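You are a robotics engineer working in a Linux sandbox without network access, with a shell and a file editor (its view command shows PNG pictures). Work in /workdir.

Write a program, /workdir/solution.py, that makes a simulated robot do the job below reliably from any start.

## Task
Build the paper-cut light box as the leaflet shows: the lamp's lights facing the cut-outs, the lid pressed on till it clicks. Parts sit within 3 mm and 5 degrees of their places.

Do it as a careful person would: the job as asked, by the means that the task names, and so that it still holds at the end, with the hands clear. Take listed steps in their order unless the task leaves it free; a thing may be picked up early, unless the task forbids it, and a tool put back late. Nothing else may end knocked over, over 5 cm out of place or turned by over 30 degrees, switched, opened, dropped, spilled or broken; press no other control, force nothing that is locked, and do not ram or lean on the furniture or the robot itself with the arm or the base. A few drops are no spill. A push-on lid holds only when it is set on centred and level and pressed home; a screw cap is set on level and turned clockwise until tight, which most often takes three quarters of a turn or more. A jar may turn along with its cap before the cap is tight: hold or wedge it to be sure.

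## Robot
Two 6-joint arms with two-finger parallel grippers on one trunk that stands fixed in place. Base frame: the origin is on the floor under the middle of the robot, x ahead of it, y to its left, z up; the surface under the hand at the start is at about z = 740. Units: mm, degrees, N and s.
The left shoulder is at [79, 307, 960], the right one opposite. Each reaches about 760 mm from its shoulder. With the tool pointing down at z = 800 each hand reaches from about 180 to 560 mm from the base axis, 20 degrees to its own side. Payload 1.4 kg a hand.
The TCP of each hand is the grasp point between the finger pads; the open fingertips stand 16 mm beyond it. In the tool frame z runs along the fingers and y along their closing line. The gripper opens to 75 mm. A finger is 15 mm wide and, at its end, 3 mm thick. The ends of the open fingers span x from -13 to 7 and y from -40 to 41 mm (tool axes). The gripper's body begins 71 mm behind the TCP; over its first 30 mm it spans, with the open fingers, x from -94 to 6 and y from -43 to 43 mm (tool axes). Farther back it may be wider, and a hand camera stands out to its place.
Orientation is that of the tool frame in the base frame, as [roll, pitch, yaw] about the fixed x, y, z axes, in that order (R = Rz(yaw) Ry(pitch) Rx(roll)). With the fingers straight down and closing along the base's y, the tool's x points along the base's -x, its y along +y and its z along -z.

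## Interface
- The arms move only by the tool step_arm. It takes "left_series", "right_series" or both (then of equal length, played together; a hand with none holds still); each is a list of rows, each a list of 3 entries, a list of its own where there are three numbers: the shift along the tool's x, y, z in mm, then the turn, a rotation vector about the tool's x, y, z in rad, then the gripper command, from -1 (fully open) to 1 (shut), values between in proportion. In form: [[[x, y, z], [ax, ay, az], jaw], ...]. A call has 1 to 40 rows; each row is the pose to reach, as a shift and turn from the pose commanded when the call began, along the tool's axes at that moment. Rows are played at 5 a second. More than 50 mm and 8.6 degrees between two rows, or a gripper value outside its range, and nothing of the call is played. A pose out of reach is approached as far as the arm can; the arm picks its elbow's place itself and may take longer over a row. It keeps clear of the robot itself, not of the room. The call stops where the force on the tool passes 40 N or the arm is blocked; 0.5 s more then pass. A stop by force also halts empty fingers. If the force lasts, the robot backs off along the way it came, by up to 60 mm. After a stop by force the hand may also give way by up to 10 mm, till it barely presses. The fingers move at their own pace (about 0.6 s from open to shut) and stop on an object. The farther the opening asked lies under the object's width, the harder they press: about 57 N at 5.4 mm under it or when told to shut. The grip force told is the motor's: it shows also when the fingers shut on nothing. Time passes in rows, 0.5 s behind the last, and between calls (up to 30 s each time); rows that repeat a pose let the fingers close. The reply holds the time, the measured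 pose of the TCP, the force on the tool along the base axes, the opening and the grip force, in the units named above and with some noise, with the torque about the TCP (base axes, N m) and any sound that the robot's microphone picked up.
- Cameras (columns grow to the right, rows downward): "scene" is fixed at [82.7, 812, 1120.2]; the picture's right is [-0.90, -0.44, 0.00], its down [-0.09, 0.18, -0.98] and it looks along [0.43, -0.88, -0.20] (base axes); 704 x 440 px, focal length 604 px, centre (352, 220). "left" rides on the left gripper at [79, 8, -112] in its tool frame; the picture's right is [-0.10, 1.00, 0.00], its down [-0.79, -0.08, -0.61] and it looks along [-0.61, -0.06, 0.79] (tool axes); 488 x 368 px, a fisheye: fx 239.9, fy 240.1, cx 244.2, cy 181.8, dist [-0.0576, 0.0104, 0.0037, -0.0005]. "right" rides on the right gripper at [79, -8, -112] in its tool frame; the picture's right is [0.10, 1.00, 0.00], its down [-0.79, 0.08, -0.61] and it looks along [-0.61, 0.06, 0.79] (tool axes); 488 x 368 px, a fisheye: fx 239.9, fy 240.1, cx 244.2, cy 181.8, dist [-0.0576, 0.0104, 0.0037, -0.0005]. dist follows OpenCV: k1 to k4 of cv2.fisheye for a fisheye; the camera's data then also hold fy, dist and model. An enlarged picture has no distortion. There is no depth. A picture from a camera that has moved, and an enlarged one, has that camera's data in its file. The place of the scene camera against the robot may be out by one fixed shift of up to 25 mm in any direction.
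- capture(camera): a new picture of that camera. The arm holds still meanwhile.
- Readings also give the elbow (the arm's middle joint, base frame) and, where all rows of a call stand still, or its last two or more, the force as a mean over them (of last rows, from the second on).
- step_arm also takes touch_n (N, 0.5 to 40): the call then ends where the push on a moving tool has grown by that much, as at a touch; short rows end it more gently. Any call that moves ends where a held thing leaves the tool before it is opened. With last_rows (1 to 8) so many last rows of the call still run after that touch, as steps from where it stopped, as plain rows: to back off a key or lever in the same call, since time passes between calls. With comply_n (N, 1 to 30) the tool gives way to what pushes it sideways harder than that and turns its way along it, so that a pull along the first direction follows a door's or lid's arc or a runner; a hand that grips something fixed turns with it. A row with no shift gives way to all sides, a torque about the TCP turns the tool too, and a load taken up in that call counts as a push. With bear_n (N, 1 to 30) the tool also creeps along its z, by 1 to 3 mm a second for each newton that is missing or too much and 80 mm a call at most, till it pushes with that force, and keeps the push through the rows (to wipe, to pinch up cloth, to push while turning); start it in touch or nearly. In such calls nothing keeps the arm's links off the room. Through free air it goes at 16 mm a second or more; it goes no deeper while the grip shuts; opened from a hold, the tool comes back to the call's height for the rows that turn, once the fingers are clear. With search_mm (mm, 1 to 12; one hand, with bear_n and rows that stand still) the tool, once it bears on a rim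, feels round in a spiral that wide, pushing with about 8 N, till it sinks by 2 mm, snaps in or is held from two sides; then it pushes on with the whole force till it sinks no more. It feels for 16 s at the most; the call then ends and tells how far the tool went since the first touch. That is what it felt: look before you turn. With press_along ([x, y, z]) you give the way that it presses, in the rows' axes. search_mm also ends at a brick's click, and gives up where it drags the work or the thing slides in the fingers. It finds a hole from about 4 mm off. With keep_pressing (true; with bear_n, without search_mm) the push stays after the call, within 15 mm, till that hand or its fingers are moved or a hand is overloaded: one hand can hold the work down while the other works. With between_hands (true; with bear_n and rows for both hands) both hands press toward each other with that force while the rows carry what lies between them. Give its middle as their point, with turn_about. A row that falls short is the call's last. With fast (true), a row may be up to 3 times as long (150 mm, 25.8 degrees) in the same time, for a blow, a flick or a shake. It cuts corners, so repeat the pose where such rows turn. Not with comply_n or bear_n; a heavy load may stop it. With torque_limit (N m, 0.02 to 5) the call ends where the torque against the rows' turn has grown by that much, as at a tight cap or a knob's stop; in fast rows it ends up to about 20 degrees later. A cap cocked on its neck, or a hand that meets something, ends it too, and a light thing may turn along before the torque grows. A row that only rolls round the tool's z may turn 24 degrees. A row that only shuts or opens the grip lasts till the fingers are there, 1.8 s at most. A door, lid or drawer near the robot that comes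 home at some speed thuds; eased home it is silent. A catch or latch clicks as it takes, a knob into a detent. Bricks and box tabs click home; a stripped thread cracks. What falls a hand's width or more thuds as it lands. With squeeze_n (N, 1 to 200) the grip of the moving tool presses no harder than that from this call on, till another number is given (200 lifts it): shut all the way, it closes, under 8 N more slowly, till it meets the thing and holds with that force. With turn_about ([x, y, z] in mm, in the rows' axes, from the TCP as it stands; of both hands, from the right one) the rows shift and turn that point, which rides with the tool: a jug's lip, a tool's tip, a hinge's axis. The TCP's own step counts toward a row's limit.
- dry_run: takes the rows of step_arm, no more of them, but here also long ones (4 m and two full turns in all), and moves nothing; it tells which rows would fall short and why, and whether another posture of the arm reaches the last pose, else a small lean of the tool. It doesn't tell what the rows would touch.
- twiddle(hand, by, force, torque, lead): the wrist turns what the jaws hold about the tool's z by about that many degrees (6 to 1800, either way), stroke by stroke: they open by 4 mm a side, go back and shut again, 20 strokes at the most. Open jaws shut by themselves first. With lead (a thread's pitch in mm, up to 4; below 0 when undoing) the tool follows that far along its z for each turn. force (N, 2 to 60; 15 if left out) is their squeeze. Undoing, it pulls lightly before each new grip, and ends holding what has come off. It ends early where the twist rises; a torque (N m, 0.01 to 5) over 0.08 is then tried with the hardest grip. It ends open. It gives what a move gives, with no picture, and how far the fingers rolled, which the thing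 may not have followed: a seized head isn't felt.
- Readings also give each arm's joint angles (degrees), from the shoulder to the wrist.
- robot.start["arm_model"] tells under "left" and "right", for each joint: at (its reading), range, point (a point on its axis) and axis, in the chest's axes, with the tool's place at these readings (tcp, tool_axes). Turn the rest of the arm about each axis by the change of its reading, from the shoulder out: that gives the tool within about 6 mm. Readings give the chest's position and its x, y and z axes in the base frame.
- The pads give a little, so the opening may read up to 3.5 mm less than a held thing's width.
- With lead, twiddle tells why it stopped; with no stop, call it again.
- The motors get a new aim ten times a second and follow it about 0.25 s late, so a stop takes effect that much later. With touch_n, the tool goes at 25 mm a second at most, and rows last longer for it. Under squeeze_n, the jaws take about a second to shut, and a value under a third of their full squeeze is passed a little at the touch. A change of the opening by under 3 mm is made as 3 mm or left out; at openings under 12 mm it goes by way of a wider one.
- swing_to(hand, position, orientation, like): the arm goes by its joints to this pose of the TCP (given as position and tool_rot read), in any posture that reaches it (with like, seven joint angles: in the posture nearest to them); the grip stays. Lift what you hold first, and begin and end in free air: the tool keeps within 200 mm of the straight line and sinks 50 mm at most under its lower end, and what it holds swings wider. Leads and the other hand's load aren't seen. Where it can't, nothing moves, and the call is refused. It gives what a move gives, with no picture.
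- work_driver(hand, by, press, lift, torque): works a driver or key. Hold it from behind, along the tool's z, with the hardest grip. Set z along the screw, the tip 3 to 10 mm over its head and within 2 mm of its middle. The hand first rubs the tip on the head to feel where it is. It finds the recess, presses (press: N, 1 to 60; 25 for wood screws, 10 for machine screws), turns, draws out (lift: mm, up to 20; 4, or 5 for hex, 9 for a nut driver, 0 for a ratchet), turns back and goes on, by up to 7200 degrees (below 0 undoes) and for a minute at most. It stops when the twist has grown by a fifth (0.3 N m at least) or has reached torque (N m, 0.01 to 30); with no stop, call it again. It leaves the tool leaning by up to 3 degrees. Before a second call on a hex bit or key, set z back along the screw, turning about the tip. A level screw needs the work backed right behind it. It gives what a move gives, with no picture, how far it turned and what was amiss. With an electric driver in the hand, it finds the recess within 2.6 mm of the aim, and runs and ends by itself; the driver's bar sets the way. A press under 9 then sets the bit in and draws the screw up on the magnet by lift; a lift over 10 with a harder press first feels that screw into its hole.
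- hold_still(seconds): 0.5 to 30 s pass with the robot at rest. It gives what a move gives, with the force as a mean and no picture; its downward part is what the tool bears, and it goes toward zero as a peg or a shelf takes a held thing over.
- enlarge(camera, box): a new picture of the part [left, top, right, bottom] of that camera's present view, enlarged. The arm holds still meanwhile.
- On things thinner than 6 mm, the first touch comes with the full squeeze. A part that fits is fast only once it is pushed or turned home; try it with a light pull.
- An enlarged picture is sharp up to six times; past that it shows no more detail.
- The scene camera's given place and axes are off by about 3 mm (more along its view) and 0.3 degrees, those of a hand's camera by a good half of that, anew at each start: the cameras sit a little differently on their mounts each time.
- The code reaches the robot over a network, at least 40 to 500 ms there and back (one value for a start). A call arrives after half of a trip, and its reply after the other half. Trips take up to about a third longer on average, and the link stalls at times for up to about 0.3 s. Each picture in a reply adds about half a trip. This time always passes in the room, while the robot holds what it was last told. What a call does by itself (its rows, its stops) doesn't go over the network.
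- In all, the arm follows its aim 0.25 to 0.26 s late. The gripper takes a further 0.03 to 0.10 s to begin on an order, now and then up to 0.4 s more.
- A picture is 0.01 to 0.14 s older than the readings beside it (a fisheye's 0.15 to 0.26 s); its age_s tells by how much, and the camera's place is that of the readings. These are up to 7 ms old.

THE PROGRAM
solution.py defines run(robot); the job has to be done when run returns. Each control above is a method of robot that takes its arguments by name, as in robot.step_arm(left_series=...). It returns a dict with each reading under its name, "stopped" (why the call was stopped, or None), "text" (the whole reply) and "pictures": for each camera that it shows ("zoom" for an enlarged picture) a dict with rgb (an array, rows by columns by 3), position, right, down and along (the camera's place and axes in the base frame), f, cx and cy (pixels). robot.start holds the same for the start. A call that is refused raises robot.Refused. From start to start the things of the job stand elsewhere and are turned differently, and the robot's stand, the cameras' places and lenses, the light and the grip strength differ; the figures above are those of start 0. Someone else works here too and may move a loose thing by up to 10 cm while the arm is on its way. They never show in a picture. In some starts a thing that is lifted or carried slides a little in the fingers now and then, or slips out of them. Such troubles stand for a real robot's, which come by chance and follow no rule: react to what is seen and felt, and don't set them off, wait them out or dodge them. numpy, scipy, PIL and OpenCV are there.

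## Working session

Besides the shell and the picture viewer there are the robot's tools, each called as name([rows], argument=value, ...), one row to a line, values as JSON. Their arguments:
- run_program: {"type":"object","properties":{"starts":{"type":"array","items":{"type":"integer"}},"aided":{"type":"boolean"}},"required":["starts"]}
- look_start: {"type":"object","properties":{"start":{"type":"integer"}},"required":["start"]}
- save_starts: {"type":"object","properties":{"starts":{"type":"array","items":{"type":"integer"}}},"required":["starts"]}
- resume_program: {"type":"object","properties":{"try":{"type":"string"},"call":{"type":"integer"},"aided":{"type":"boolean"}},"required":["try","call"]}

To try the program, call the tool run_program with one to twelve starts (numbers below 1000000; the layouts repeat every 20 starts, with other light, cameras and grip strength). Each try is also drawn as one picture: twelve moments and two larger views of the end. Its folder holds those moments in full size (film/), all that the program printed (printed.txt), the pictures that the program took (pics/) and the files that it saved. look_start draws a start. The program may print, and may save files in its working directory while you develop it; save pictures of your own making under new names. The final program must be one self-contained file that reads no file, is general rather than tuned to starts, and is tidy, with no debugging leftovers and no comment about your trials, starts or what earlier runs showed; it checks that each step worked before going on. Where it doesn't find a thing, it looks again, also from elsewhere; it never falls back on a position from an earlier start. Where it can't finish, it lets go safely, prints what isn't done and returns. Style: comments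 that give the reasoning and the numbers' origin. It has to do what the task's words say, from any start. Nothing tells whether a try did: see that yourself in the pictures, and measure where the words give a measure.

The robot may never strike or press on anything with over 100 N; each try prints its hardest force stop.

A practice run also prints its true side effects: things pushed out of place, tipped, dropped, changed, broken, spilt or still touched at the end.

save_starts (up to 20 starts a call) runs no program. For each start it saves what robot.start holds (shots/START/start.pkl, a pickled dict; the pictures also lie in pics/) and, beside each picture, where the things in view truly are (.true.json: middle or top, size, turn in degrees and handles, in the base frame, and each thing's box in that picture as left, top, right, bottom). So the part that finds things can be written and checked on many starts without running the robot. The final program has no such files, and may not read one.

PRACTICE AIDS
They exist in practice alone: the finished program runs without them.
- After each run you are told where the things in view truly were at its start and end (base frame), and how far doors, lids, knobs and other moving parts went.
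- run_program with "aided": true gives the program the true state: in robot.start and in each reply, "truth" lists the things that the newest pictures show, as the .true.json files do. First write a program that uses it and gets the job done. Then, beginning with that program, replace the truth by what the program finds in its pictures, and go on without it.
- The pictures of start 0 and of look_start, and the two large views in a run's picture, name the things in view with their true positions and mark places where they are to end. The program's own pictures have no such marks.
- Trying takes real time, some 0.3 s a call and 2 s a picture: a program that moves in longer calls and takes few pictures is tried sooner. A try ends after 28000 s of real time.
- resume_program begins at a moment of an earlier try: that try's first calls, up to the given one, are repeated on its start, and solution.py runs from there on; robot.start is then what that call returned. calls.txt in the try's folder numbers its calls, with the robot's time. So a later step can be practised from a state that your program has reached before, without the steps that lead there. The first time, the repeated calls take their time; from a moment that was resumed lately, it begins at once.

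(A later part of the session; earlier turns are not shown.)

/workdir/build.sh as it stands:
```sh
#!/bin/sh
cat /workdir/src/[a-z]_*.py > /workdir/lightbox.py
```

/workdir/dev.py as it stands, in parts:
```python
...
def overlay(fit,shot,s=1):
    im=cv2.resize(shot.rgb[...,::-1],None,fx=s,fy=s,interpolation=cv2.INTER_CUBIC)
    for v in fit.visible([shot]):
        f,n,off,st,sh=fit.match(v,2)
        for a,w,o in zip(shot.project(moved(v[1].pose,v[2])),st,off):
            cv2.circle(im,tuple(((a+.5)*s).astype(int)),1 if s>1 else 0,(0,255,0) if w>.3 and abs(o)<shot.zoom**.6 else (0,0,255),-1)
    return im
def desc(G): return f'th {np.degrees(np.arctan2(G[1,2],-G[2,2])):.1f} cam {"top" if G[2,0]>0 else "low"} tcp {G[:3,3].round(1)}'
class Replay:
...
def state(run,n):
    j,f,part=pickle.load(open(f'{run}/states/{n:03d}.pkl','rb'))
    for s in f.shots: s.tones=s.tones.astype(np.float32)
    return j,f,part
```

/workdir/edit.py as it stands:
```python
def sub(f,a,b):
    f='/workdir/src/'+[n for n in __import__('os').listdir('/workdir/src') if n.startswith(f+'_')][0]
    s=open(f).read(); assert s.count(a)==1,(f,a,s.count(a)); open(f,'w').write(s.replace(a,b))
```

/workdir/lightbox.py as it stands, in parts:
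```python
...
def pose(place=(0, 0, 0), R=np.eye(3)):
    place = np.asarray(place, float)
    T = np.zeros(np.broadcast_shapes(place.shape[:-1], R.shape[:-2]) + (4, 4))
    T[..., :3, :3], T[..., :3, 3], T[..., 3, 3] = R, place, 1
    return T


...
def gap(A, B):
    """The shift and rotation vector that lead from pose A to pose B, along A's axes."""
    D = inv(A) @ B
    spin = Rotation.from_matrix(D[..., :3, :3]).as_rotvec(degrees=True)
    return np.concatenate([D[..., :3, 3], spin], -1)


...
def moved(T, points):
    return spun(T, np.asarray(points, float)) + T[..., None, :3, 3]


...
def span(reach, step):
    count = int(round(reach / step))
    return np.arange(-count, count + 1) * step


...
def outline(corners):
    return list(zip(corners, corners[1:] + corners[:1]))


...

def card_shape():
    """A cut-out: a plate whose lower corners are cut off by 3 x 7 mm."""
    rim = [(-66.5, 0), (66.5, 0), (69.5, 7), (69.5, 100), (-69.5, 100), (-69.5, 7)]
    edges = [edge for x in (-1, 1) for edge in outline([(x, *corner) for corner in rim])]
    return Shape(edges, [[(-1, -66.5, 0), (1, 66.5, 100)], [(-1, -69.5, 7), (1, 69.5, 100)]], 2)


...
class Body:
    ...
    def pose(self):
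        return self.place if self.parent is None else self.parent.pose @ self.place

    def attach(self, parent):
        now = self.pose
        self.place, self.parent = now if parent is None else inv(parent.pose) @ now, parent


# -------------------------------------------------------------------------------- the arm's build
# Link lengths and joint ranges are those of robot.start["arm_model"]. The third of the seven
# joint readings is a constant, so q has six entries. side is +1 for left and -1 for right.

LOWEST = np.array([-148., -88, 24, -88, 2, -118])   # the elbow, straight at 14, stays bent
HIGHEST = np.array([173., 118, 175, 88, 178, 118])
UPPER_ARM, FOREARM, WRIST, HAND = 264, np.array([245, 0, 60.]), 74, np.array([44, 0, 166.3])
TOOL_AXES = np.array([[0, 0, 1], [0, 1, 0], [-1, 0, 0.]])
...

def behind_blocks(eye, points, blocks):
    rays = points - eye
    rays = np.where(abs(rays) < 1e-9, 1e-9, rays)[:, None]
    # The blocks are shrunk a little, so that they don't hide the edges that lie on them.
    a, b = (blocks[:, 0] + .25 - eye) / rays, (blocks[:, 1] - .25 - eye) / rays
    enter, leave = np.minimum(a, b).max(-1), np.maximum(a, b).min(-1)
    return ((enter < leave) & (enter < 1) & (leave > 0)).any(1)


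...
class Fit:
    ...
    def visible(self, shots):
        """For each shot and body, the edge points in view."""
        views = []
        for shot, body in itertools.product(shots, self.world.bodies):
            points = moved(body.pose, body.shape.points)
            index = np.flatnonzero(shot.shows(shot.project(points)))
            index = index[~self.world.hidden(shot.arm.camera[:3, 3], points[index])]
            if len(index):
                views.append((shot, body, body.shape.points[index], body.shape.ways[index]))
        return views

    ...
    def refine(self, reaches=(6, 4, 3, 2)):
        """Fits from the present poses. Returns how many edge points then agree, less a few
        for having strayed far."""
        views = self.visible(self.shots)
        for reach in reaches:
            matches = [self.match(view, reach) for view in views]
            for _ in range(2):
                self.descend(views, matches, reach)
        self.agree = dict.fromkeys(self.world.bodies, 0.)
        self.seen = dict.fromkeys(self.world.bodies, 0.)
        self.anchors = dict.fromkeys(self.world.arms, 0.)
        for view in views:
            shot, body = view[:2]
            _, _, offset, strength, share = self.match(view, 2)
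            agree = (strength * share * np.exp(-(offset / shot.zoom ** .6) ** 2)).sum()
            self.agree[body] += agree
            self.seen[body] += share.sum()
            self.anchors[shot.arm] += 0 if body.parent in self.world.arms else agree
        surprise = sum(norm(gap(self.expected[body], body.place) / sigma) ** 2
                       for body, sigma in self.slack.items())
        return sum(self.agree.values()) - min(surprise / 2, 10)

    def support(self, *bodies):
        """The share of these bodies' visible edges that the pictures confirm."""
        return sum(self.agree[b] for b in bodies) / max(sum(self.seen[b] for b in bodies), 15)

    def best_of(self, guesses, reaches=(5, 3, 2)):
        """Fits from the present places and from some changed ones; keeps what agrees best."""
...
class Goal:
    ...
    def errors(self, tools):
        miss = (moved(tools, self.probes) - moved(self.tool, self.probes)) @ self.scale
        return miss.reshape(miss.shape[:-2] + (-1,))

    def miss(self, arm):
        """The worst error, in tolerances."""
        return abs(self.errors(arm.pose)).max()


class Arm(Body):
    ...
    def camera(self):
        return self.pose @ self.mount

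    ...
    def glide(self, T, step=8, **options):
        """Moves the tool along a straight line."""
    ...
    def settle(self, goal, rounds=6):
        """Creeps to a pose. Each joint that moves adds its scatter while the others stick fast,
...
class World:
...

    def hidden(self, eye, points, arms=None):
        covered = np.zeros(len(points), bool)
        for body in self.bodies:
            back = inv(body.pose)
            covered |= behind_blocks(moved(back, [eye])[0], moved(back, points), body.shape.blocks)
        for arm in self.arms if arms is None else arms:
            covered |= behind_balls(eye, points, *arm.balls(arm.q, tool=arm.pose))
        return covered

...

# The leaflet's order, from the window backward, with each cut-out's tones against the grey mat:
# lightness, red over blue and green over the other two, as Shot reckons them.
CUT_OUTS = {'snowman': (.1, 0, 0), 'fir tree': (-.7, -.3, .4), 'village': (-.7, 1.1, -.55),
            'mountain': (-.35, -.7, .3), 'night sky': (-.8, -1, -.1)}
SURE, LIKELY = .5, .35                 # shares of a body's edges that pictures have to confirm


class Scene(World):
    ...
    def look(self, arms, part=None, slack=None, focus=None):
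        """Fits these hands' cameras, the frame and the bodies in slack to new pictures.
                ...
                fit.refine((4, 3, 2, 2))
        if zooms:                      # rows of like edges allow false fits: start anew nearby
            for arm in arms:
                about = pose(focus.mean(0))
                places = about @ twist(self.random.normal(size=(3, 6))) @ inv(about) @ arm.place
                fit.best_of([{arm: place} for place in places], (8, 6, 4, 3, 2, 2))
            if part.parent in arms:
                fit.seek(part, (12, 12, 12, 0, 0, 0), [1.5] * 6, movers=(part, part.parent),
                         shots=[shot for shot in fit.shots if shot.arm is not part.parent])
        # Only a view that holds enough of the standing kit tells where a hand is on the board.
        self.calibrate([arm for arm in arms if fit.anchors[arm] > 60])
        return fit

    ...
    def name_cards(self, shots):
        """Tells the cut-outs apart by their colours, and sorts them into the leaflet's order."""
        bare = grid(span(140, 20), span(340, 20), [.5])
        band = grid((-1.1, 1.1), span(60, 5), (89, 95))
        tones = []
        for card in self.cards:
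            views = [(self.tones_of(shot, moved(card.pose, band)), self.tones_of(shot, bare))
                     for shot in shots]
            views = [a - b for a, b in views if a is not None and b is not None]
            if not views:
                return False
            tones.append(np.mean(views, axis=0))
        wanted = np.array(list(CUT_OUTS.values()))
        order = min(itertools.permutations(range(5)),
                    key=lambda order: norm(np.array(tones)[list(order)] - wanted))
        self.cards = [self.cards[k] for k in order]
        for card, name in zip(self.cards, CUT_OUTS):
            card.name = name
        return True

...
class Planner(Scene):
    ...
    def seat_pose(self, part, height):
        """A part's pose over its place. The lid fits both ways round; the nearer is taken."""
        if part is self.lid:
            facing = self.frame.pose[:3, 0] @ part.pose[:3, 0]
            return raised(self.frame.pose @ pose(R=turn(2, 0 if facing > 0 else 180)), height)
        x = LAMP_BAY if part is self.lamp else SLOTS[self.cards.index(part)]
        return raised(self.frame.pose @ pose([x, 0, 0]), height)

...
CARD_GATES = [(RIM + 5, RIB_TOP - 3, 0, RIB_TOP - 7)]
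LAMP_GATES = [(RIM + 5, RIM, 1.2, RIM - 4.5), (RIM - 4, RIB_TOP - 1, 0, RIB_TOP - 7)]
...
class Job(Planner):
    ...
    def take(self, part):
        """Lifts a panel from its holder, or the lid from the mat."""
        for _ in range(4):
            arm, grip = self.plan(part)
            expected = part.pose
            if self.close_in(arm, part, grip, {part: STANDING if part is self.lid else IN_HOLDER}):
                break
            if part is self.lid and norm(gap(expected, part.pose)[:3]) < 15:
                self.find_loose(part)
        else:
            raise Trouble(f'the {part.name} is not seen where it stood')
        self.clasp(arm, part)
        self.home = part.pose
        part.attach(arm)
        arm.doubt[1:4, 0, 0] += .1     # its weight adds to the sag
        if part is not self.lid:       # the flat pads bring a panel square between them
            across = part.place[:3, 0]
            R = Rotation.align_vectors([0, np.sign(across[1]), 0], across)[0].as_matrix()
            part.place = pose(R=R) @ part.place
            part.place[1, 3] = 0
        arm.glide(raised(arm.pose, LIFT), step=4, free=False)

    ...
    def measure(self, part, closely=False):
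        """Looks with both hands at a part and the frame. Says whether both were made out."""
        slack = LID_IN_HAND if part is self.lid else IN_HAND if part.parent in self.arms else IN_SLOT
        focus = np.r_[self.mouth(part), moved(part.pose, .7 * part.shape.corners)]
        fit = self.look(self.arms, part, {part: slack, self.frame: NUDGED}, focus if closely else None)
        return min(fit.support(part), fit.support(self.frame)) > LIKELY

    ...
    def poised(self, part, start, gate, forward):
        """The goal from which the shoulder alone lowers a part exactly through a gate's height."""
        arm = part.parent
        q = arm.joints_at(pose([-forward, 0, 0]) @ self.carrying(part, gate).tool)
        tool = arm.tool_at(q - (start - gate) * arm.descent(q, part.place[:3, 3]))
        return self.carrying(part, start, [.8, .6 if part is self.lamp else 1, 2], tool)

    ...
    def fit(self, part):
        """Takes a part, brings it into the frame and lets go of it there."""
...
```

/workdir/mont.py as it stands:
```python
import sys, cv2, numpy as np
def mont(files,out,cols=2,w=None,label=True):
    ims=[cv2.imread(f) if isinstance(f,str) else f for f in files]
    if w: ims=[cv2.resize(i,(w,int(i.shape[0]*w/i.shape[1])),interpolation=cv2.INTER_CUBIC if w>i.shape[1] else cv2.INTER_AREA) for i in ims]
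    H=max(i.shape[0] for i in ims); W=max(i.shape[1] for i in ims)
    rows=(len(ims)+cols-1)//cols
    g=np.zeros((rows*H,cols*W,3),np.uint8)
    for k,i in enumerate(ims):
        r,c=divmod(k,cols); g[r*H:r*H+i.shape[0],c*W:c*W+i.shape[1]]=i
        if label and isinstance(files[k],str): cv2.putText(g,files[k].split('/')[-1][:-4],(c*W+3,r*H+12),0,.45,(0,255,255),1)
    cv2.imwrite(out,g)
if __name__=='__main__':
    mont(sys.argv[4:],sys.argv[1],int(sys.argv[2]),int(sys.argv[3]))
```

```bash
cd /workdir && cat > t35.py <<'E'
from dev import *
run=sys.argv[1]; n=int(sys.argv[2]); c=int(sys.argv[3])
j,f,part=state(run,n); r=Replay(run+'/log.pkl'); r.i=c; j.robot=r; a=part.parent
g=j.poised(part,*lb.CARD_GATES[0][:3]) if part.name!='lamp' else j.poised(part,*lb.LAMP_GATES[0][:3])
fo=a.follow
def follow(path,**k):
    q=a.q; e=g.errors(a.pose); o=fo(path,**k)
    print('err',e.round(1),'\n   want',path[-1]-q,'got',a.q-q,'aim-q',a.aim-a.q); return o
a.follow=follow
if g.miss(a)>4: a.glide(g.tool,step=4)
a.settle(g,8)
E
python t35.py runs/017_start101 6 34;  python t35.py runs/017_start101 7 46
```

```text
err [-2.1 11.5 -1.2  0.2 11.5 -1.  -2.1 11.5 -1.2  0.2 11.5 -1.   1.5 11.3 -1.1] 
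   want [-0.66 -3.67  5.4  -2.61  0.65 -2.02] got [-0.95 -0.47 -0.05  1.48  0.02 -2.38] aim-q [ 0.33 -3.31  5.51 -4.36  0.57  0.13]
err [ 2.5  1.   0.4  1.8  1.  -0.1  2.5  1.   0.4  1.8  1.  -0.1  4.   1.4  0.2] 
   want [0.  0.  0.  0.4 0.  0. ] got [ 0.03  0.05 -0.05  0.43  0.01  0.01] aim-q [ 0.14 -0.99  1.82 -1.72  0.13 -0.12]
err [-0.2  0.1  0.2 -0.9  0.1 -0.5 -0.2  0.1  0.2 -0.9  0.1 -0.6  1.7  0.6 -0.2] 
   want [-0.17  0.    0.    0.   -0.26  0.  ] got [-0.13 -0.04  0.09 -0.08 -0.28 -0.  ] aim-q [ 0.14 -0.89  1.69 -1.62  0.16 -0.11]
err [-0.3  0.3  0.1 -0.9  0.3 -0.3 -0.3  0.3  0.1 -0.9  0.3 -0.3  1.7  0.6 -0.1] 
   want [0.   0.   0.   0.   0.11 0.1 ] got [ 0.06  0.06 -0.1   0.08  0.05  0.01] aim-q [ 0.1  -0.99  1.87 -1.78  0.22 -0.01]
err [-0.5  0.5  0.1 -1.2  0.5 -0.4 -0.5  0.5  0.1 -1.2  0.5 -0.4  1.5  0.9 -0.1] 
   want [0.   0.   0.   0.   0.15 0.  ] got [ 0.08  0.01 -0.05  0.03  0.24  0.  ] aim-q [ 0.08 -0.94  1.83 -1.73  0.08 -0.07]
err [-0.2  0.2  0.2 -0.9  0.2 -0.5 -0.2  0.2  0.2 -0.9  0.2 -0.6  1.7  0.8 -0.2] 
   want [-0.15  0.    0.    0.   -0.23  0.  ] got [-0.12 -0.04  0.05 -0.05 -0.31  0.  ] aim-q [ 0.13 -0.89  1.73 -1.66  0.23 -0.07]
err [-0.3  0.6  0.2 -1.   0.6 -0.2 -0.3  0.6  0.2 -1.   0.6 -0.2  1.7  0.9  0. ] 
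   want [0.   0.   0.   0.   0.14 0.  ] got [ 0.04  0.   -0.    0.   -0.01 -0.03] aim-q [ 0.1  -0.94  1.78 -1.71  0.32 -0.05]
err [-0.5  0.9  0.2 -1.4  0.9 -0.2 -0.5  0.9  0.2 -1.3  0.9 -0.2  1.5  1.2  0. ] 
   want [0.   0.   0.   0.   0.25 0.12] got [ 0.03  0.04 -0.07  0.06  0.02  0.  ] aim-q [ 0.11 -0.97  1.84 -1.76  0.44  0.04]
err [-0.6  0.8  0.3 -1.3  0.8 -0.3 -0.6  0.8  0.3 -1.3  0.8 -0.3  1.5  1.2  0. ] 
   want [0.   0.   0.   0.   0.21 0.  ] got [ 0.04 -0.01 -0.11 -0.01  0.37  0.01] aim-q [-0.03 -0.12  0.17 -0.15 -0.11 -0.09]
err [ 0.8 -0.   0.7  0.4 -0.  -0.2  0.8 -0.   0.6  0.4  0.  -0.3  2.8  0.6  0.2] 
   want [0.   0.   0.   0.   0.   0.37] got [ 0.03 -0.01 -0.   -0.    0.    0.2 ] aim-q [-0.02 -0.11  0.06 -0.15  0.01  0.09]
err [ 0.   0.2  0.7  0.   0.2 -0.2  0.   0.2  0.7  0.   0.2 -0.2  2.3  0.8  0.3] 
   want [0.   0.   0.   0.   0.   0.13] got [-0.01 -0.   -0.01 -0.   -0.    0.  ] aim-q [ 0.01 -0.12  0.07 -0.15  0.01  0.1 ]
err [ 0.1  0.2  0.7  0.2  0.2 -0.1  0.1  0.2  0.7  0.2  0.2 -0.2  2.5  0.8  0.3] 
   want [0.   0.   0.   0.   0.   0.18] got [-0.07 -0.    0.    0.   -0.    0.01] aim-q [ 0.08 -0.12  0.06 -0.16  0.02  0.17]
err [ 0.4 -0.3  0.7  0.7 -0.3 -0.1  0.4 -0.3  0.7  0.7 -0.3 -0.2  2.8  0.3  0.3] 
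   want [0.  0.  0.  0.  0.  0.3] got [-0.03  0.    0.01 -0.02 -0.08  0.57] aim-q [ 0.04 -0.13  0.05 -0.13  0.1  -0.24]
err [-1.6 -0.1  0.7  0.1 -0.1 -0.1 -1.6 -0.1  0.6  0.1 -0.1 -0.1  1.9  0.4  0.3] 
   want [ 0.    0.    0.    0.    0.   -0.27] got [-0.   -0.03  0.05 -0.02 -0.01 -0.18] aim-q [ 0.01 -0.1   0.01 -0.13  0.02 -0.12]
err [-1.1 -0.1  0.7  0.1 -0.1 -0.1 -1.1 -0.2  0.6  0.2 -0.1 -0.1  2.1  0.4  0.3] 
   want [ 0.    0.    0.    0.    0.   -0.13] got [-0.01 -0.01  0.04  0.01  0.02 -0.05] aim-q [ 0.02 -0.11  0.02 -0.16 -0.01 -0.14]
err [-1.1 -0.4  0.6  0.1 -0.4 -0.2 -1.1 -0.5  0.6  0.1 -0.4 -0.2  2.1  0.1  0.2] 
   want [ 0.    0.    0.    0.   -0.14 -0.27] got [ 0.02  0.02 -0.05  0.05 -0.12 -0.45] aim-q [-0.01 -0.14  0.11 -0.21  0.    0.1 ]Traceback (most recent call last):
  File "/workdir/t35.py", line 11, in <module>
    a.settle(g,8)
    ~~~~~~~~^^^^^
  File "/workdir/lightbox.py", line 736, in settle
    self.follow(self.q + np.outer(np.arange(1, count + 1) / count, step))
    ~~~~~~~~~~~^^^^^^^^^^^^^^^^^^^^^^^^^^^^^^^^^^^^^^^^^^^^^^^^^^^^^^^^^^
  File "/workdir/t35.py", line 7, in follow
    q=a.q; e=g.errors(a.pose); o=fo(path,**k)
                                 ~~^^^^^^^^^^
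  File "/workdir/lightbox.py", line 686, in follow
    reply = self.send(aims + aims[-1:] * 2 + [allowed(at + sag)], **options)
  File "/workdir/lightbox.py", line 666, in send
    reply = self.world.call('step_arm', **{self.name + '_series': series}, **options)
  File "/workdir/lightbox.py", line 814, in call
    reply = getattr(self.robot, control)(**arguments)
  File "/workdir/dev.py", line 21, in f
    if s.i>=len(s.log) or s.log[s.i][0]!=n: raise EOFError(f'replay ends at {s.i} {n}')
                                            ^^^^^^^^^^^^^^^^^^^^^^^^^^^^^^^^^^^^^^^^^^^
EOFError: replay ends at 43 step_arm
```

```bash
cd /workdir && python - <<'E'
from edit import sub
# windows of the cut-outs
sub('a','''def card_shape():
    """A cut-out: a plate whose lower corners are cut off by 3 x 7 mm."""
    rim = [(-66.5, 0), (66.5, 0), (69.5, 7), (69.5, 100), (-69.5, 100), (-69.5, 7)]
    edges = [edge for x in (-1, 1) for edge in outline([(x, *corner) for corner in rim])]
''','''def card_shape(sill=None):
    """A cut-out: a plate whose lower corners are cut off by 3 x 7 mm. Most have a round-cornered
    window, whose sides run down to the picture at the height of the sill."""
    lines = outline([(-66.5, 0), (66.5, 0), (69.5, 7), (69.5, 100), (-69.5, 100), (-69.5, 7)])
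    if sill:
        lines += [((-50, 84.3), (50, 84.3))] + [((y, sill), (y, 78)) for y in (-56.5, 56.5)]
    edges = [((x, *a), (x, *b)) for x in (-1, 1) for a, b in lines]
''')
sub('b','''def behind_blocks(eye, points, blocks):
    rays = points - eye
    rays = np.where(abs(rays) < 1e-9, 1e-9, rays)[:, None]
    # The blocks are shrunk a little, so that they don't hide the edges that lie on them.
    a, b = (blocks[:, 0] + .25 - eye) / rays, (blocks[:, 1] - .25 - eye) / rays
''','''def behind_blocks(eye, points, blocks, margin=-.25):
    """As a rule the blocks are shrunk a little, so as not to hide the edges that lie on them."""
    rays = points - eye
    rays = np.where(abs(rays) < 1e-9, 1e-9, rays)[:, None]
    a, b = (blocks[:, 0] - margin - eye) / rays, (blocks[:, 1] + margin - eye) / rays
''')
sub('b','''self.world.hidden(shot.arm.camera[:3, 3], points[index])]''','''self.world.hidden(shot.arm.camera[:3, 3], points[index], of=body)]''')
sub('b','''        """Fits from the present poses. Returns how many edge points then agree, less a few
        for having strayed far."""''','''        """Fits from the present poses. Returns how many more edge points then agree than the
        two in five that would by chance in a busy picture, less a few for having strayed far."""''')
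sub('b','''        return sum(self.agree.values()) - min(surprise / 2, 10)''','''        return sum(self.agree.values()) - .4 * sum(self.seen.values()) - min(surprise / 2, 10)''')
sub('d','''    def hidden(self, eye, points, arms=None):
        covered = np.zeros(len(points), bool)
        for body in self.bodies:
            back = inv(body.pose)
            covered |= behind_blocks(moved(back, [eye])[0], moved(back, points), body.shape.blocks)
''','''    def hidden(self, eye, points, arms=None, of=None):
        """Which points can't be seen from the eye. For the points of another body a held part
        counts as 3 mm larger, or they would be matched to its outline."""
        covered = np.zeros(len(points), bool)
        for body in self.bodies:
            back = inv(body.pose)
            margin = 3 if body.parent in self.arms and of not in (None, body) else -.25
            covered |= behind_blocks(moved(back, [eye])[0], moved(back, points),
                                     body.shape.blocks, margin)
''')
sub('e','''# The leaflet's order, from the window backward, with each cut-out's tones against the grey mat:
# lightness, red over blue and green over the other two, as Shot reckons them.
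CUT_OUTS = {'snowman': (.1, 0, 0), 'fir tree': (-.7, -.3, .4), 'village': (-.7, 1.1, -.55),
            'mountain': (-.35, -.7, .3), 'night sky': (-.8, -1, -.1)}
''','''# The leaflet's order, from the window backward, with each cut-out's tones against the grey mat:
# lightness, red over blue and green over the other two, as Shot reckons them.
CUT_OUTS = {'snowman': (.1, 0, 0), 'fir tree': (-.7, -.3, .4), 'village': (-.7, 1.1, -.55),
            'mountain': (-.35, -.7, .3), 'night sky': (-.8, -1, -.1)}
SILLS = (24, 50, 31, 60, None)
''')
sub('e','''        for card, name in zip(self.cards, CUT_OUTS):
            card.name = name
''','''        for card, name, sill in zip(self.cards, CUT_OUTS, SILLS):
            card.name, card.shape = name, card_shape(sill)
''')
E
./build.sh; cat > t36.py <<'E'
# redo a look on a saved state, from the saved (maybe false) solution
from dev import *
def redo(run,n,pert=None):
    j,f,part=state(run,n); shots=f.shots
    for c,s in zip(j.cards,SILLS): c.shape=card_shape(s)
    for a in j.arms:
        a.shoot=lambda a=a:next(s for s in shots if s.arm is a and s.dist is not None)
        a.enlarge=lambda w,fo,a=a:[s for s in shots if s.arm is a and s.dist is None]
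    fits=[]; look=j.look
    j.look=lambda *a,**k:(fits.append(look(*a,**k)),fits[-1])[1]
    def show(t,f):
        h=part.parent; s=''
        if h in j.arms: G=inv(part.pose)@h.pose; s=f'{desc(G)} {np.degrees(G[0,[0,2]]).round(1)}'
        print(n,t,f'brd {f.support(j.board):.2f} frm {f.support(j.frame):.2f} {gap(pose(),j.frame.pose)[[0,1,5]].round(1)} part {f.support(part):.2f}/{f.seen[part]:.0f}',gap(j.seat_pose(part,0),part.pose).round(1),s,flush=True)
    show('old',f); t=time.time()
    j.measure(part,closely=len(shots)>2); show(f'{time.time()-t:.0f}s ',fits[-1])
    return j,fits[-1],part
if __name__=='__main__':
    for n in sys.argv[2:]: redo(sys.argv[1],int(n))
E
(python t36.py runs/017_start101 5 6 7 8 10 11 > /tmp/a.txt 2>&1 & python t36.py runs/017_start119 59 61 62 63 64 66 68 69 > /tmp/b.txt 2>&1; wait); cat /tmp/a.txt /tmp/b.txt
```

```text
5 old brd 0.77 frm 0.78 [60.3 -1.1  0. ] part 0.41/403 [ -8.4 -10.6 132.9   0.3   0.4   4.5] th 35.1 cam low tcp [ 0.6 12.7 97.6] [-1.1  0.8]
5 11s  brd 0.76 frm 0.80 [60.3 -1.3  0. ] part 0.68/567 [ -8.4  -1.  132.3  -0.2   0.6   2.8] th 35.5 cam low tcp [-0.5  2.7 98.2] [0.4 0. ]
6 old brd 0.74 frm 0.73 [60.1 -1.5  0. ] part 0.50/433 [  2.3  13.2 118.9   1.2   0.5  -0.7] th 34.9 cam low tcp [-3.9  3.2 98.8] [0.8 2.1]
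6 7s  brd 0.73 frm 0.78 [60.1 -1.4  0.1] part 0.53/576 [  2.3  12.9 119.    1.2   0.1  -0.6] th 34.8 cam low tcp [-3.2  3.8 98.5] [0.5 1.9]
7 old brd 0.75 frm 0.72 [60.2 -1.4 -0. ] part 0.50/424 [  2.3   2.5 121.1   0.5   0.5   0.2] th 35.0 cam low tcp [-4.1  3.1 99. ] [1.  2.1]
7 6s  brd 0.75 frm 0.80 [60.1 -1.4  0. ] part 0.55/564 [  2.2   2.3 121.6   0.4  -0.7  -0.1] th 35.1 cam low tcp [-1.9  3.4 98.5] [0.5 1. ]
8 old brd 0.74 frm 0.73 [60.1 -1.6  0. ] part 0.52/422 [  3.1   2.1 121.7   0.4   0.4   0. ] th 35.1 cam low tcp [-3.9  3.2 98.8] [1. 2.]
8 9s  brd 0.73 frm 0.79 [60.1 -1.6  0. ] part 0.54/562 [  3.1   1.9 121.8   0.5   0.    0.2] th 34.9 cam low tcp [-3.4  3.9 98.7] [0.6 1.9]
10 old brd 0.74 frm 0.71 [60.2 -1.4  0. ] part 0.48/417 [  4.4  -0.6 119.    0.1   0.6  -0. ] th 35.0 cam low tcp [ -6.1   5.  100.3] [1.1 2.2]
10 11s  brd 0.74 frm 0.80 [60.1 -1.5  0. ] part 0.53/560 [  2.6   0.9 120.6   0.1   0.    0. ] th 34.9 cam low tcp [-3.3  3.7 98.8] [0.7 1.8]
11 old brd 0.75 frm 0.72 [60.2 -1.4 -0. ] part 0.49/420 [  2.8   1.6 120.9   0.1   0.5   0.2] th 35.1 cam low tcp [ -6.2   4.7 100.5] [1.2 2.2]
11 11s  brd 0.73 frm 0.79 [60.1 -1.6  0. ] part 0.50/563 [  0.9   3.  122.3   0.2   0.3   0.3] th 35.0 cam low tcp [-3.8  4.1 98.8] [0.9 2.2]
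59 old brd 0.85 frm 0.79 [60.3 -1.1 -0.2] part 0.81/556 [  0.4   2.9 120.6   0.9  -0.5  -0. ] th 0.1 cam top tcp [-0.6  2.9 35.1] [-28.8  -0.7]
59 5s  brd 0.86 frm 0.75 [60.6 -0.8 -0.2] part 0.82/556 [  0.8   2.7 120.3   0.8  -0.4  -0. ] th 0.1 cam top tcp [-0.6  2.9 35.1] [-28.8  -0.7]
61 old brd 0.78 frm 0.76 [63.7 -0.8 -0.2] part 0.67/554 [ -0.   -1.5 118.3  -0.2  -0.4  -0. ] th 0.4 cam top tcp [-1.7  2.2 35.8] [-28.9  -0.3]
61 5s  brd 0.86 frm 0.73 [60.2 -0.9 -0.1] part 0.84/556 [  3.1  -1.2 118.6  -0.3  -0.5  -0.1] th 0.4 cam top tcp [-1.7  2.2 35.7] [-28.9  -0.2]
62 old brd 0.57 frm 0.75 [64.4 -1.3  0.1] part 0.67/554 [  0.2  -1.7 121.    0.4  -0.5  -0.1] th 0.6 cam top tcp [-1.7  2.6 36.1] [-28.9  -0.5]
62 8s  brd 0.84 frm 0.76 [60.8  0.3 -0.3] part 0.81/554 [  4.5   0.3 118.   -0.2  -1.    0. ] th 0.5 cam top tcp [-1.5  2.7 36.1] [-28.8  -0.7]
63 old brd 0.45 frm 0.82 [65.6 -1.2  0.9] part 0.72/564 [  0.   10.5 127.5   1.5   0.3  -0.1] th -0.0 cam low tcp [-2.1  3.  35.7] [-28.9   0.2]
63 7s  brd 0.78 frm 0.75 [60.   0.5 -0.2] part 0.83/554 [  6.1   2.1 118.6   0.   -1.4   0.1] th 0.5 cam top tcp [-1.7  2.7 36. ] [-28.9  -0.4]
64 old brd 0.52 frm 0.75 [64.8 -2.1  1.2] part 0.78/563 [  0.5   9.4 124.8   0.3   1.   -0.5] th 0.4 cam top tcp [-2.1  2.4 35.5] [-29.3   0.4]
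64 5s  brd 0.84 frm 0.77 [60.9 -0.  -0.3] part 0.83/553 [  6.2  -1.1 116.2  -0.5   0.   -0. ] th 0.6 cam top tcp [-1.7  2.3 35.8] [-29.3  -0.4]
66 old brd 0.69 frm 0.71 [61.2 -3.4 -0.2] part 0.78/581 [ -0.5   2.3 122.3   1.6  -0.3  -0.2] th -2.0 cam low tcp [-2.   3.3 35.3] [-29.6   1. ]
66 5s  brd 0.84 frm 0.70 [60.5 -1.2 -0.1] part 0.78/576 [  7.3  -3.5 118.4   0.8   0.7  -0.8] th -1.2 cam low tcp [-1.5  2.8 35.8] [-29.7  -0.2]
68 old brd 0.68 frm 0.69 [62.3 -3.8 -0.1] part 0.74/585 [ -1.    2.7 122.6   1.3  -0.2   0.6] th -2.4 cam low tcp [-2.   3.4 35. ] [-29.7   1.3]
68 7s  brd 0.80 frm 0.74 [60.7 -2.7 -0.1] part 0.77/578 [  8.3  -5.1 117.    0.    0.3  -0.1] th -1.2 cam low tcp [-1.3  2.8 35.8] [-29.8  -0.3]
69 old brd 0.68 frm 0.68 [61.2 -3.1 -0.2] part 0.76/631 [  2.9  -0.6 120.7   0.7  -1.1   0.1] th -2.7 cam low tcp [-1.7  3.7 35.4] [-29.8   0.9]
69 6s  brd 0.57 frm 0.76 [60.3 -2.   0. ] part 0.76/578 [ 10.1  -6.3 117.   -0.   -0.8  -0.5] th -2.2 cam low tcp [-1.7  3.  35.3] [-29.9   0.9]
```

```bash
cd /workdir && python - <<'E'
from t36 import *
j,f,part=redo('runs/017_start101',8)
ims=[overlay(f,s,2) for s in f.shots]
mont(ims,'/tmp/v.png',2)
E
```

```text
8 old brd 0.74 frm 0.73 [60.1 -1.6  0. ] part 0.52/422 [  3.1   2.1 121.7   0.4   0.4   0. ] th 35.1 cam low tcp [-3.9  3.2 98.8] [1. 2.]
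8 8s  brd 0.73 frm 0.79 [60.1 -1.6  0. ] part 0.54/562 [  3.1   1.9 121.8   0.5   0.    0.2] th 34.9 cam low tcp [-3.4  3.9 98.7] [0.6 1.9]
```

View /tmp/v.png

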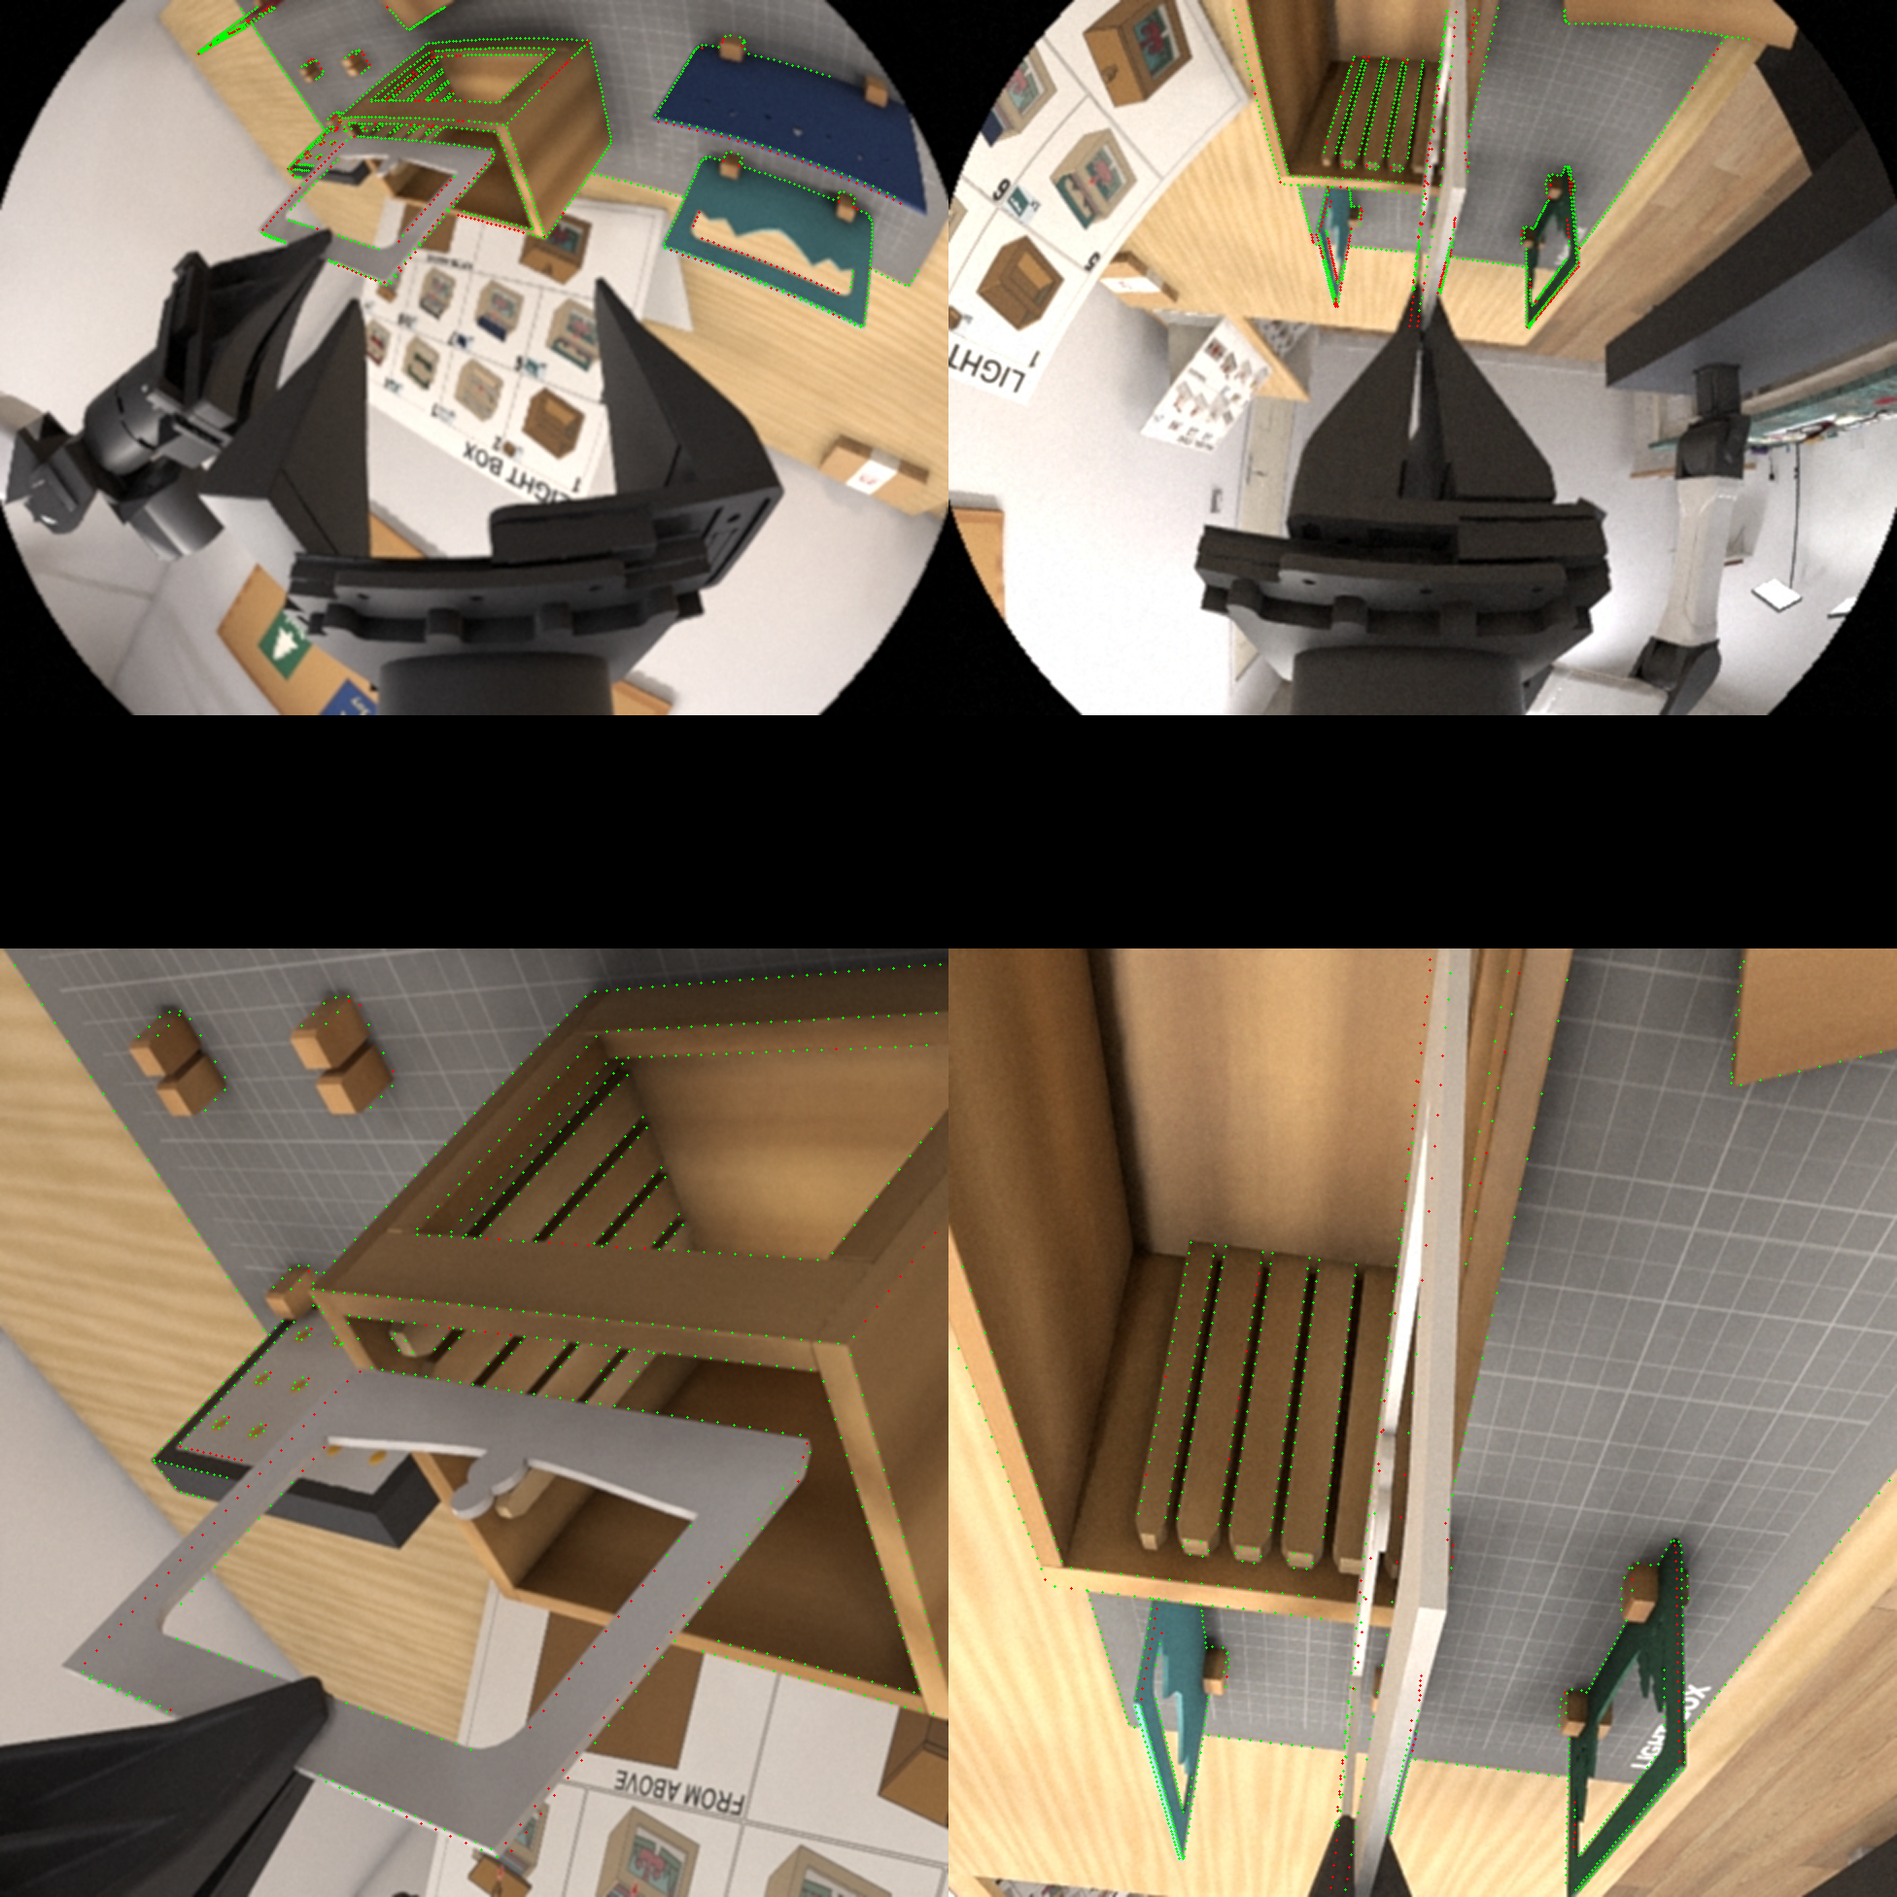

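```bash
cd /workdir && python - <<'E'
from edit import sub
sub('a','''        self.place, self.parent = now if parent is None else inv(parent.pose) @ now, parent
''','''        self.place, self.parent = now if parent is None else inv(parent.pose) @ now, parent

    def squared(self, across=0):
        """A held panel's place as the flat pads make it: square between them."""
        normal = self.place[:3, 0]
        R = Rotation.align_vectors([0, np.sign(normal[1]), 0], normal)[0].as_matrix()
        place = pose(R=R) @ self.place
        place[1, 3] = across
        return place
''')
sub('g','''        if part is not self.lid:       # the flat pads bring a panel square between them
            across = part.place[:3, 0]
            R = Rotation.align_vectors([0, np.sign(across[1]), 0], across)[0].as_matrix()
            part.place = pose(R=R) @ part.place
            part.place[1, 3] = 0
''','''        if part is not self.lid:
            part.place = part.squared()
''')
sub('e','''                         shots=[shot for shot in fit.shots if shot.arm is not part.parent])
''','''                         shots=[shot for shot in fit.shots if shot.arm is not part.parent])
            if part.parent in arms and part is not self.lid:
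                fit.best_of([{part: part.squared(across)} for across in span(2, 1)])
''')
E
./build.sh; (python t36.py runs/017_start101 5 6 7 8 10 11 > /tmp/a.txt 2>&1 & python t36.py runs/016_start0 48 49 50 51 52 53 56 60 > /tmp/b.txt 2>&1; wait); cat /tmp/a.txt /tmp/b.txt
```

```text
5 old brd 0.77 frm 0.78 [60.3 -1.1  0. ] part 0.41/403 [ -8.4 -10.6 132.9   0.3   0.4   4.5] th 35.1 cam low tcp [ 0.6 12.7 97.6] [-1.1  0.8]
5 13s  brd 0.76 frm 0.80 [60.3 -1.3  0. ] part 0.69/564 [ -8.4  -1.1 132.3  -0.2   0.6   2.8] th 35.5 cam low tcp [-0.4  2.8 98.2] [0.3 0.1]
6 old brd 0.74 frm 0.73 [60.1 -1.5  0. ] part 0.50/433 [  2.3  13.2 118.9   1.2   0.5  -0.7] th 34.9 cam low tcp [-3.9  3.2 98.8] [0.8 2.1]
6 11s  brd 0.75 frm 0.80 [60.2 -1.5  0.1] part 0.66/582 [  2.2  12.5 119.6   0.5  -1.4  -1.5] th 35.5 cam low tcp [-0.4  3.2 98.1] [0.2 0.1]
7 old brd 0.75 frm 0.72 [60.2 -1.4 -0. ] part 0.50/424 [  2.3   2.5 121.1   0.5   0.5   0.2] th 35.0 cam low tcp [-4.1  3.1 99. ] [1.  2.1]
7 11s  brd 0.75 frm 0.80 [60.1 -1.6  0.1] part 0.67/569 [  2.3   2.  121.9  -0.   -1.5  -0.4] th 35.5 cam low tcp [-0.4  3.3 98. ] [0.3 0.1]
8 old brd 0.74 frm 0.73 [60.1 -1.6  0. ] part 0.52/422 [  3.1   2.1 121.7   0.4   0.4   0. ] th 35.1 cam low tcp [-3.9  3.2 98.8] [1. 2.]
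8 10s  brd 0.76 frm 0.80 [60.1 -1.6  0.1] part 0.68/569 [  3.    1.6 122.4  -0.1  -1.6  -0.6] th 35.5 cam low tcp [-0.4  3.2 98. ] [0.3 0. ]
10 old brd 0.74 frm 0.71 [60.2 -1.4  0. ] part 0.48/417 [  4.4  -0.6 119.    0.1   0.6  -0. ] th 35.0 cam low tcp [ -6.1   5.  100.3] [1.1 2.2]
10 15s  brd 0.75 frm 0.81 [60.1 -1.5  0.1] part 0.66/567 [  2.6   0.7 121.3  -0.4  -1.6  -0.7] th 35.5 cam low tcp [-0.4  3.2 98.1] [0.3 0. ]
11 old brd 0.75 frm 0.72 [60.2 -1.4 -0. ] part 0.49/420 [  2.8   1.6 120.9   0.1   0.5   0.2] th 35.1 cam low tcp [ -6.2   4.7 100.5] [1.2 2.2]
11 13s  brd 0.76 frm 0.80 [60.1 -1.5  0.1] part 0.67/569 [  1.    2.9 123.2  -0.3  -1.7  -0.4] th 35.4 cam low tcp [-0.4  3.3 98.1] [0.3 0.1]
48 old brd 0.84 frm 0.82 [59.5 -0.6  0.3] part 0.62/351 [  5.6   1.  131.6   0.5  -1.6  -1.2] th 61.9 cam low tcp [-5.4 49.3 86.9] [ 1.3 -1.5]
48 8s  brd 0.86 frm 0.80 [59.5 -0.7  0.4] part 0.81/343 [ 11.1   0.1 129.3   0.7  -0.5   1.3] th 61.4 cam low tcp [-5.3 50.3 87.1] [ 1.3 -1.5]
49 old brd 0.82 frm 0.74 [58.8 -1.2  0.3] part 0.59/319 [ -2.4  -4.8 123.3  -0.4  -1.9   1.5] th 62.7 cam low tcp [-3.4 49.  86.2] [ 0.7 -0.9]
49 7s  brd 0.75 frm 0.77 [58.8 -1.3  0.2] part 0.80/320 [  2.6   0.6 118.2   0.9   1.1   2.6] th 61.7 cam low tcp [-3.5 48.5 86.3] [ 0.8 -0.9]
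50 old brd 0.80 frm 0.76 [59.3 -0.8  0.3] part 0.50/303 [  0.8   4.1 129.9  -0.6  -1.8   0. ] th 63.8 cam low tcp [-1.5 43.1 77.4] [-1.1 -1.2]
50 8s  brd 0.90 frm 0.75 [58.6 -1.5  0.3] part 0.80/325 [  4.2   2.9 118.    0.5   1.7   0.7] th 62.6 cam low tcp [ 0.3 46.5 83.5] [-0.1  0.2]
51 old brd 0.90 frm 0.75 [59.8 -0.7  0.3] part 0.55/309 [  3.2   7.4 128.2  -1.    0.8  -0.1] th 65.1 cam low tcp [-1.9 45.7 75.3] [-0.4 -1.1]
51 7s  brd 0.87 frm 0.80 [59.4 -1.3  0.3] part 0.74/291 [  4.6   2.3 118.3  -0.1   1.8   0.7] th 63.2 cam low tcp [ 0.5 52.4 76. ] [-0.3  0.1]
52 old brd 0.87 frm 0.74 [59.6 -1.3  0.2] part 0.67/313 [  0.3   5.9 131.6  -0.4   1.    2.1] th 65.5 cam low tcp [ 0.1 46.2 74.1] [-0.2  0.3]
52 8s  brd 0.86 frm 0.80 [59.5 -1.3  0.3] part 0.82/329 [  6.9  -2.9 117.3  -0.1   2.4   1.9] th 65.9 cam low tcp [ 0.4 45.  77.8] [-0.3 -0.1]
53 old brd 0.75 frm 0.71 [59.1 -1.1  0.7] part 0.69/327 [  7.4  -2.6 129.8  -0.7   1.8  -0.4] th 67.4 cam low tcp [ 0.3 45.7 77. ] [-0.4  0.2]
53 8s  brd 0.67 frm 0.80 [59.4 -1.4  0.3] part 0.78/336 [  7.5  -7.  121.5   0.9   4.4   1.3] th 67.3 cam low tcp [ 0.2 45.2 78.8] [-0.2  0.1]
56 old brd 0.89 frm 0.76 [60.2 -0.7  0.7] part 0.67/299 [  7.2  -3.  129.6  -1.2  -1.    0.3] th 70.1 cam low tcp [-0.1 47.1 76.9] [-0.1  0.2]
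56 8s  brd 0.88 frm 0.78 [60.3 -0.4  0.5] part 0.75/298 [  9.7  -6.  127.8  -1.   -0.    0.4] th 70.1 cam low tcp [-0.1 47.  78.1] [-0.1  0.2]
60 old brd 0.88 frm 0.81 [60.5 -0.6  0.5] part 0.80/307 [ -4.9   0.3 117.4  -0.7   3.1   0.7] th 71.6 cam low tcp [ 0.2 46.  79.4] [-0.8 -0.1]
60 8s  brd 0.88 frm 0.82 [60.7 -0.5  0.3] part 0.80/306 [ -5.5   0.6 117.9  -0.5   3.3   0.9] th 71.9 cam low tcp [ 0.3 45.8 79.4] [-0.8 -0.1]
```

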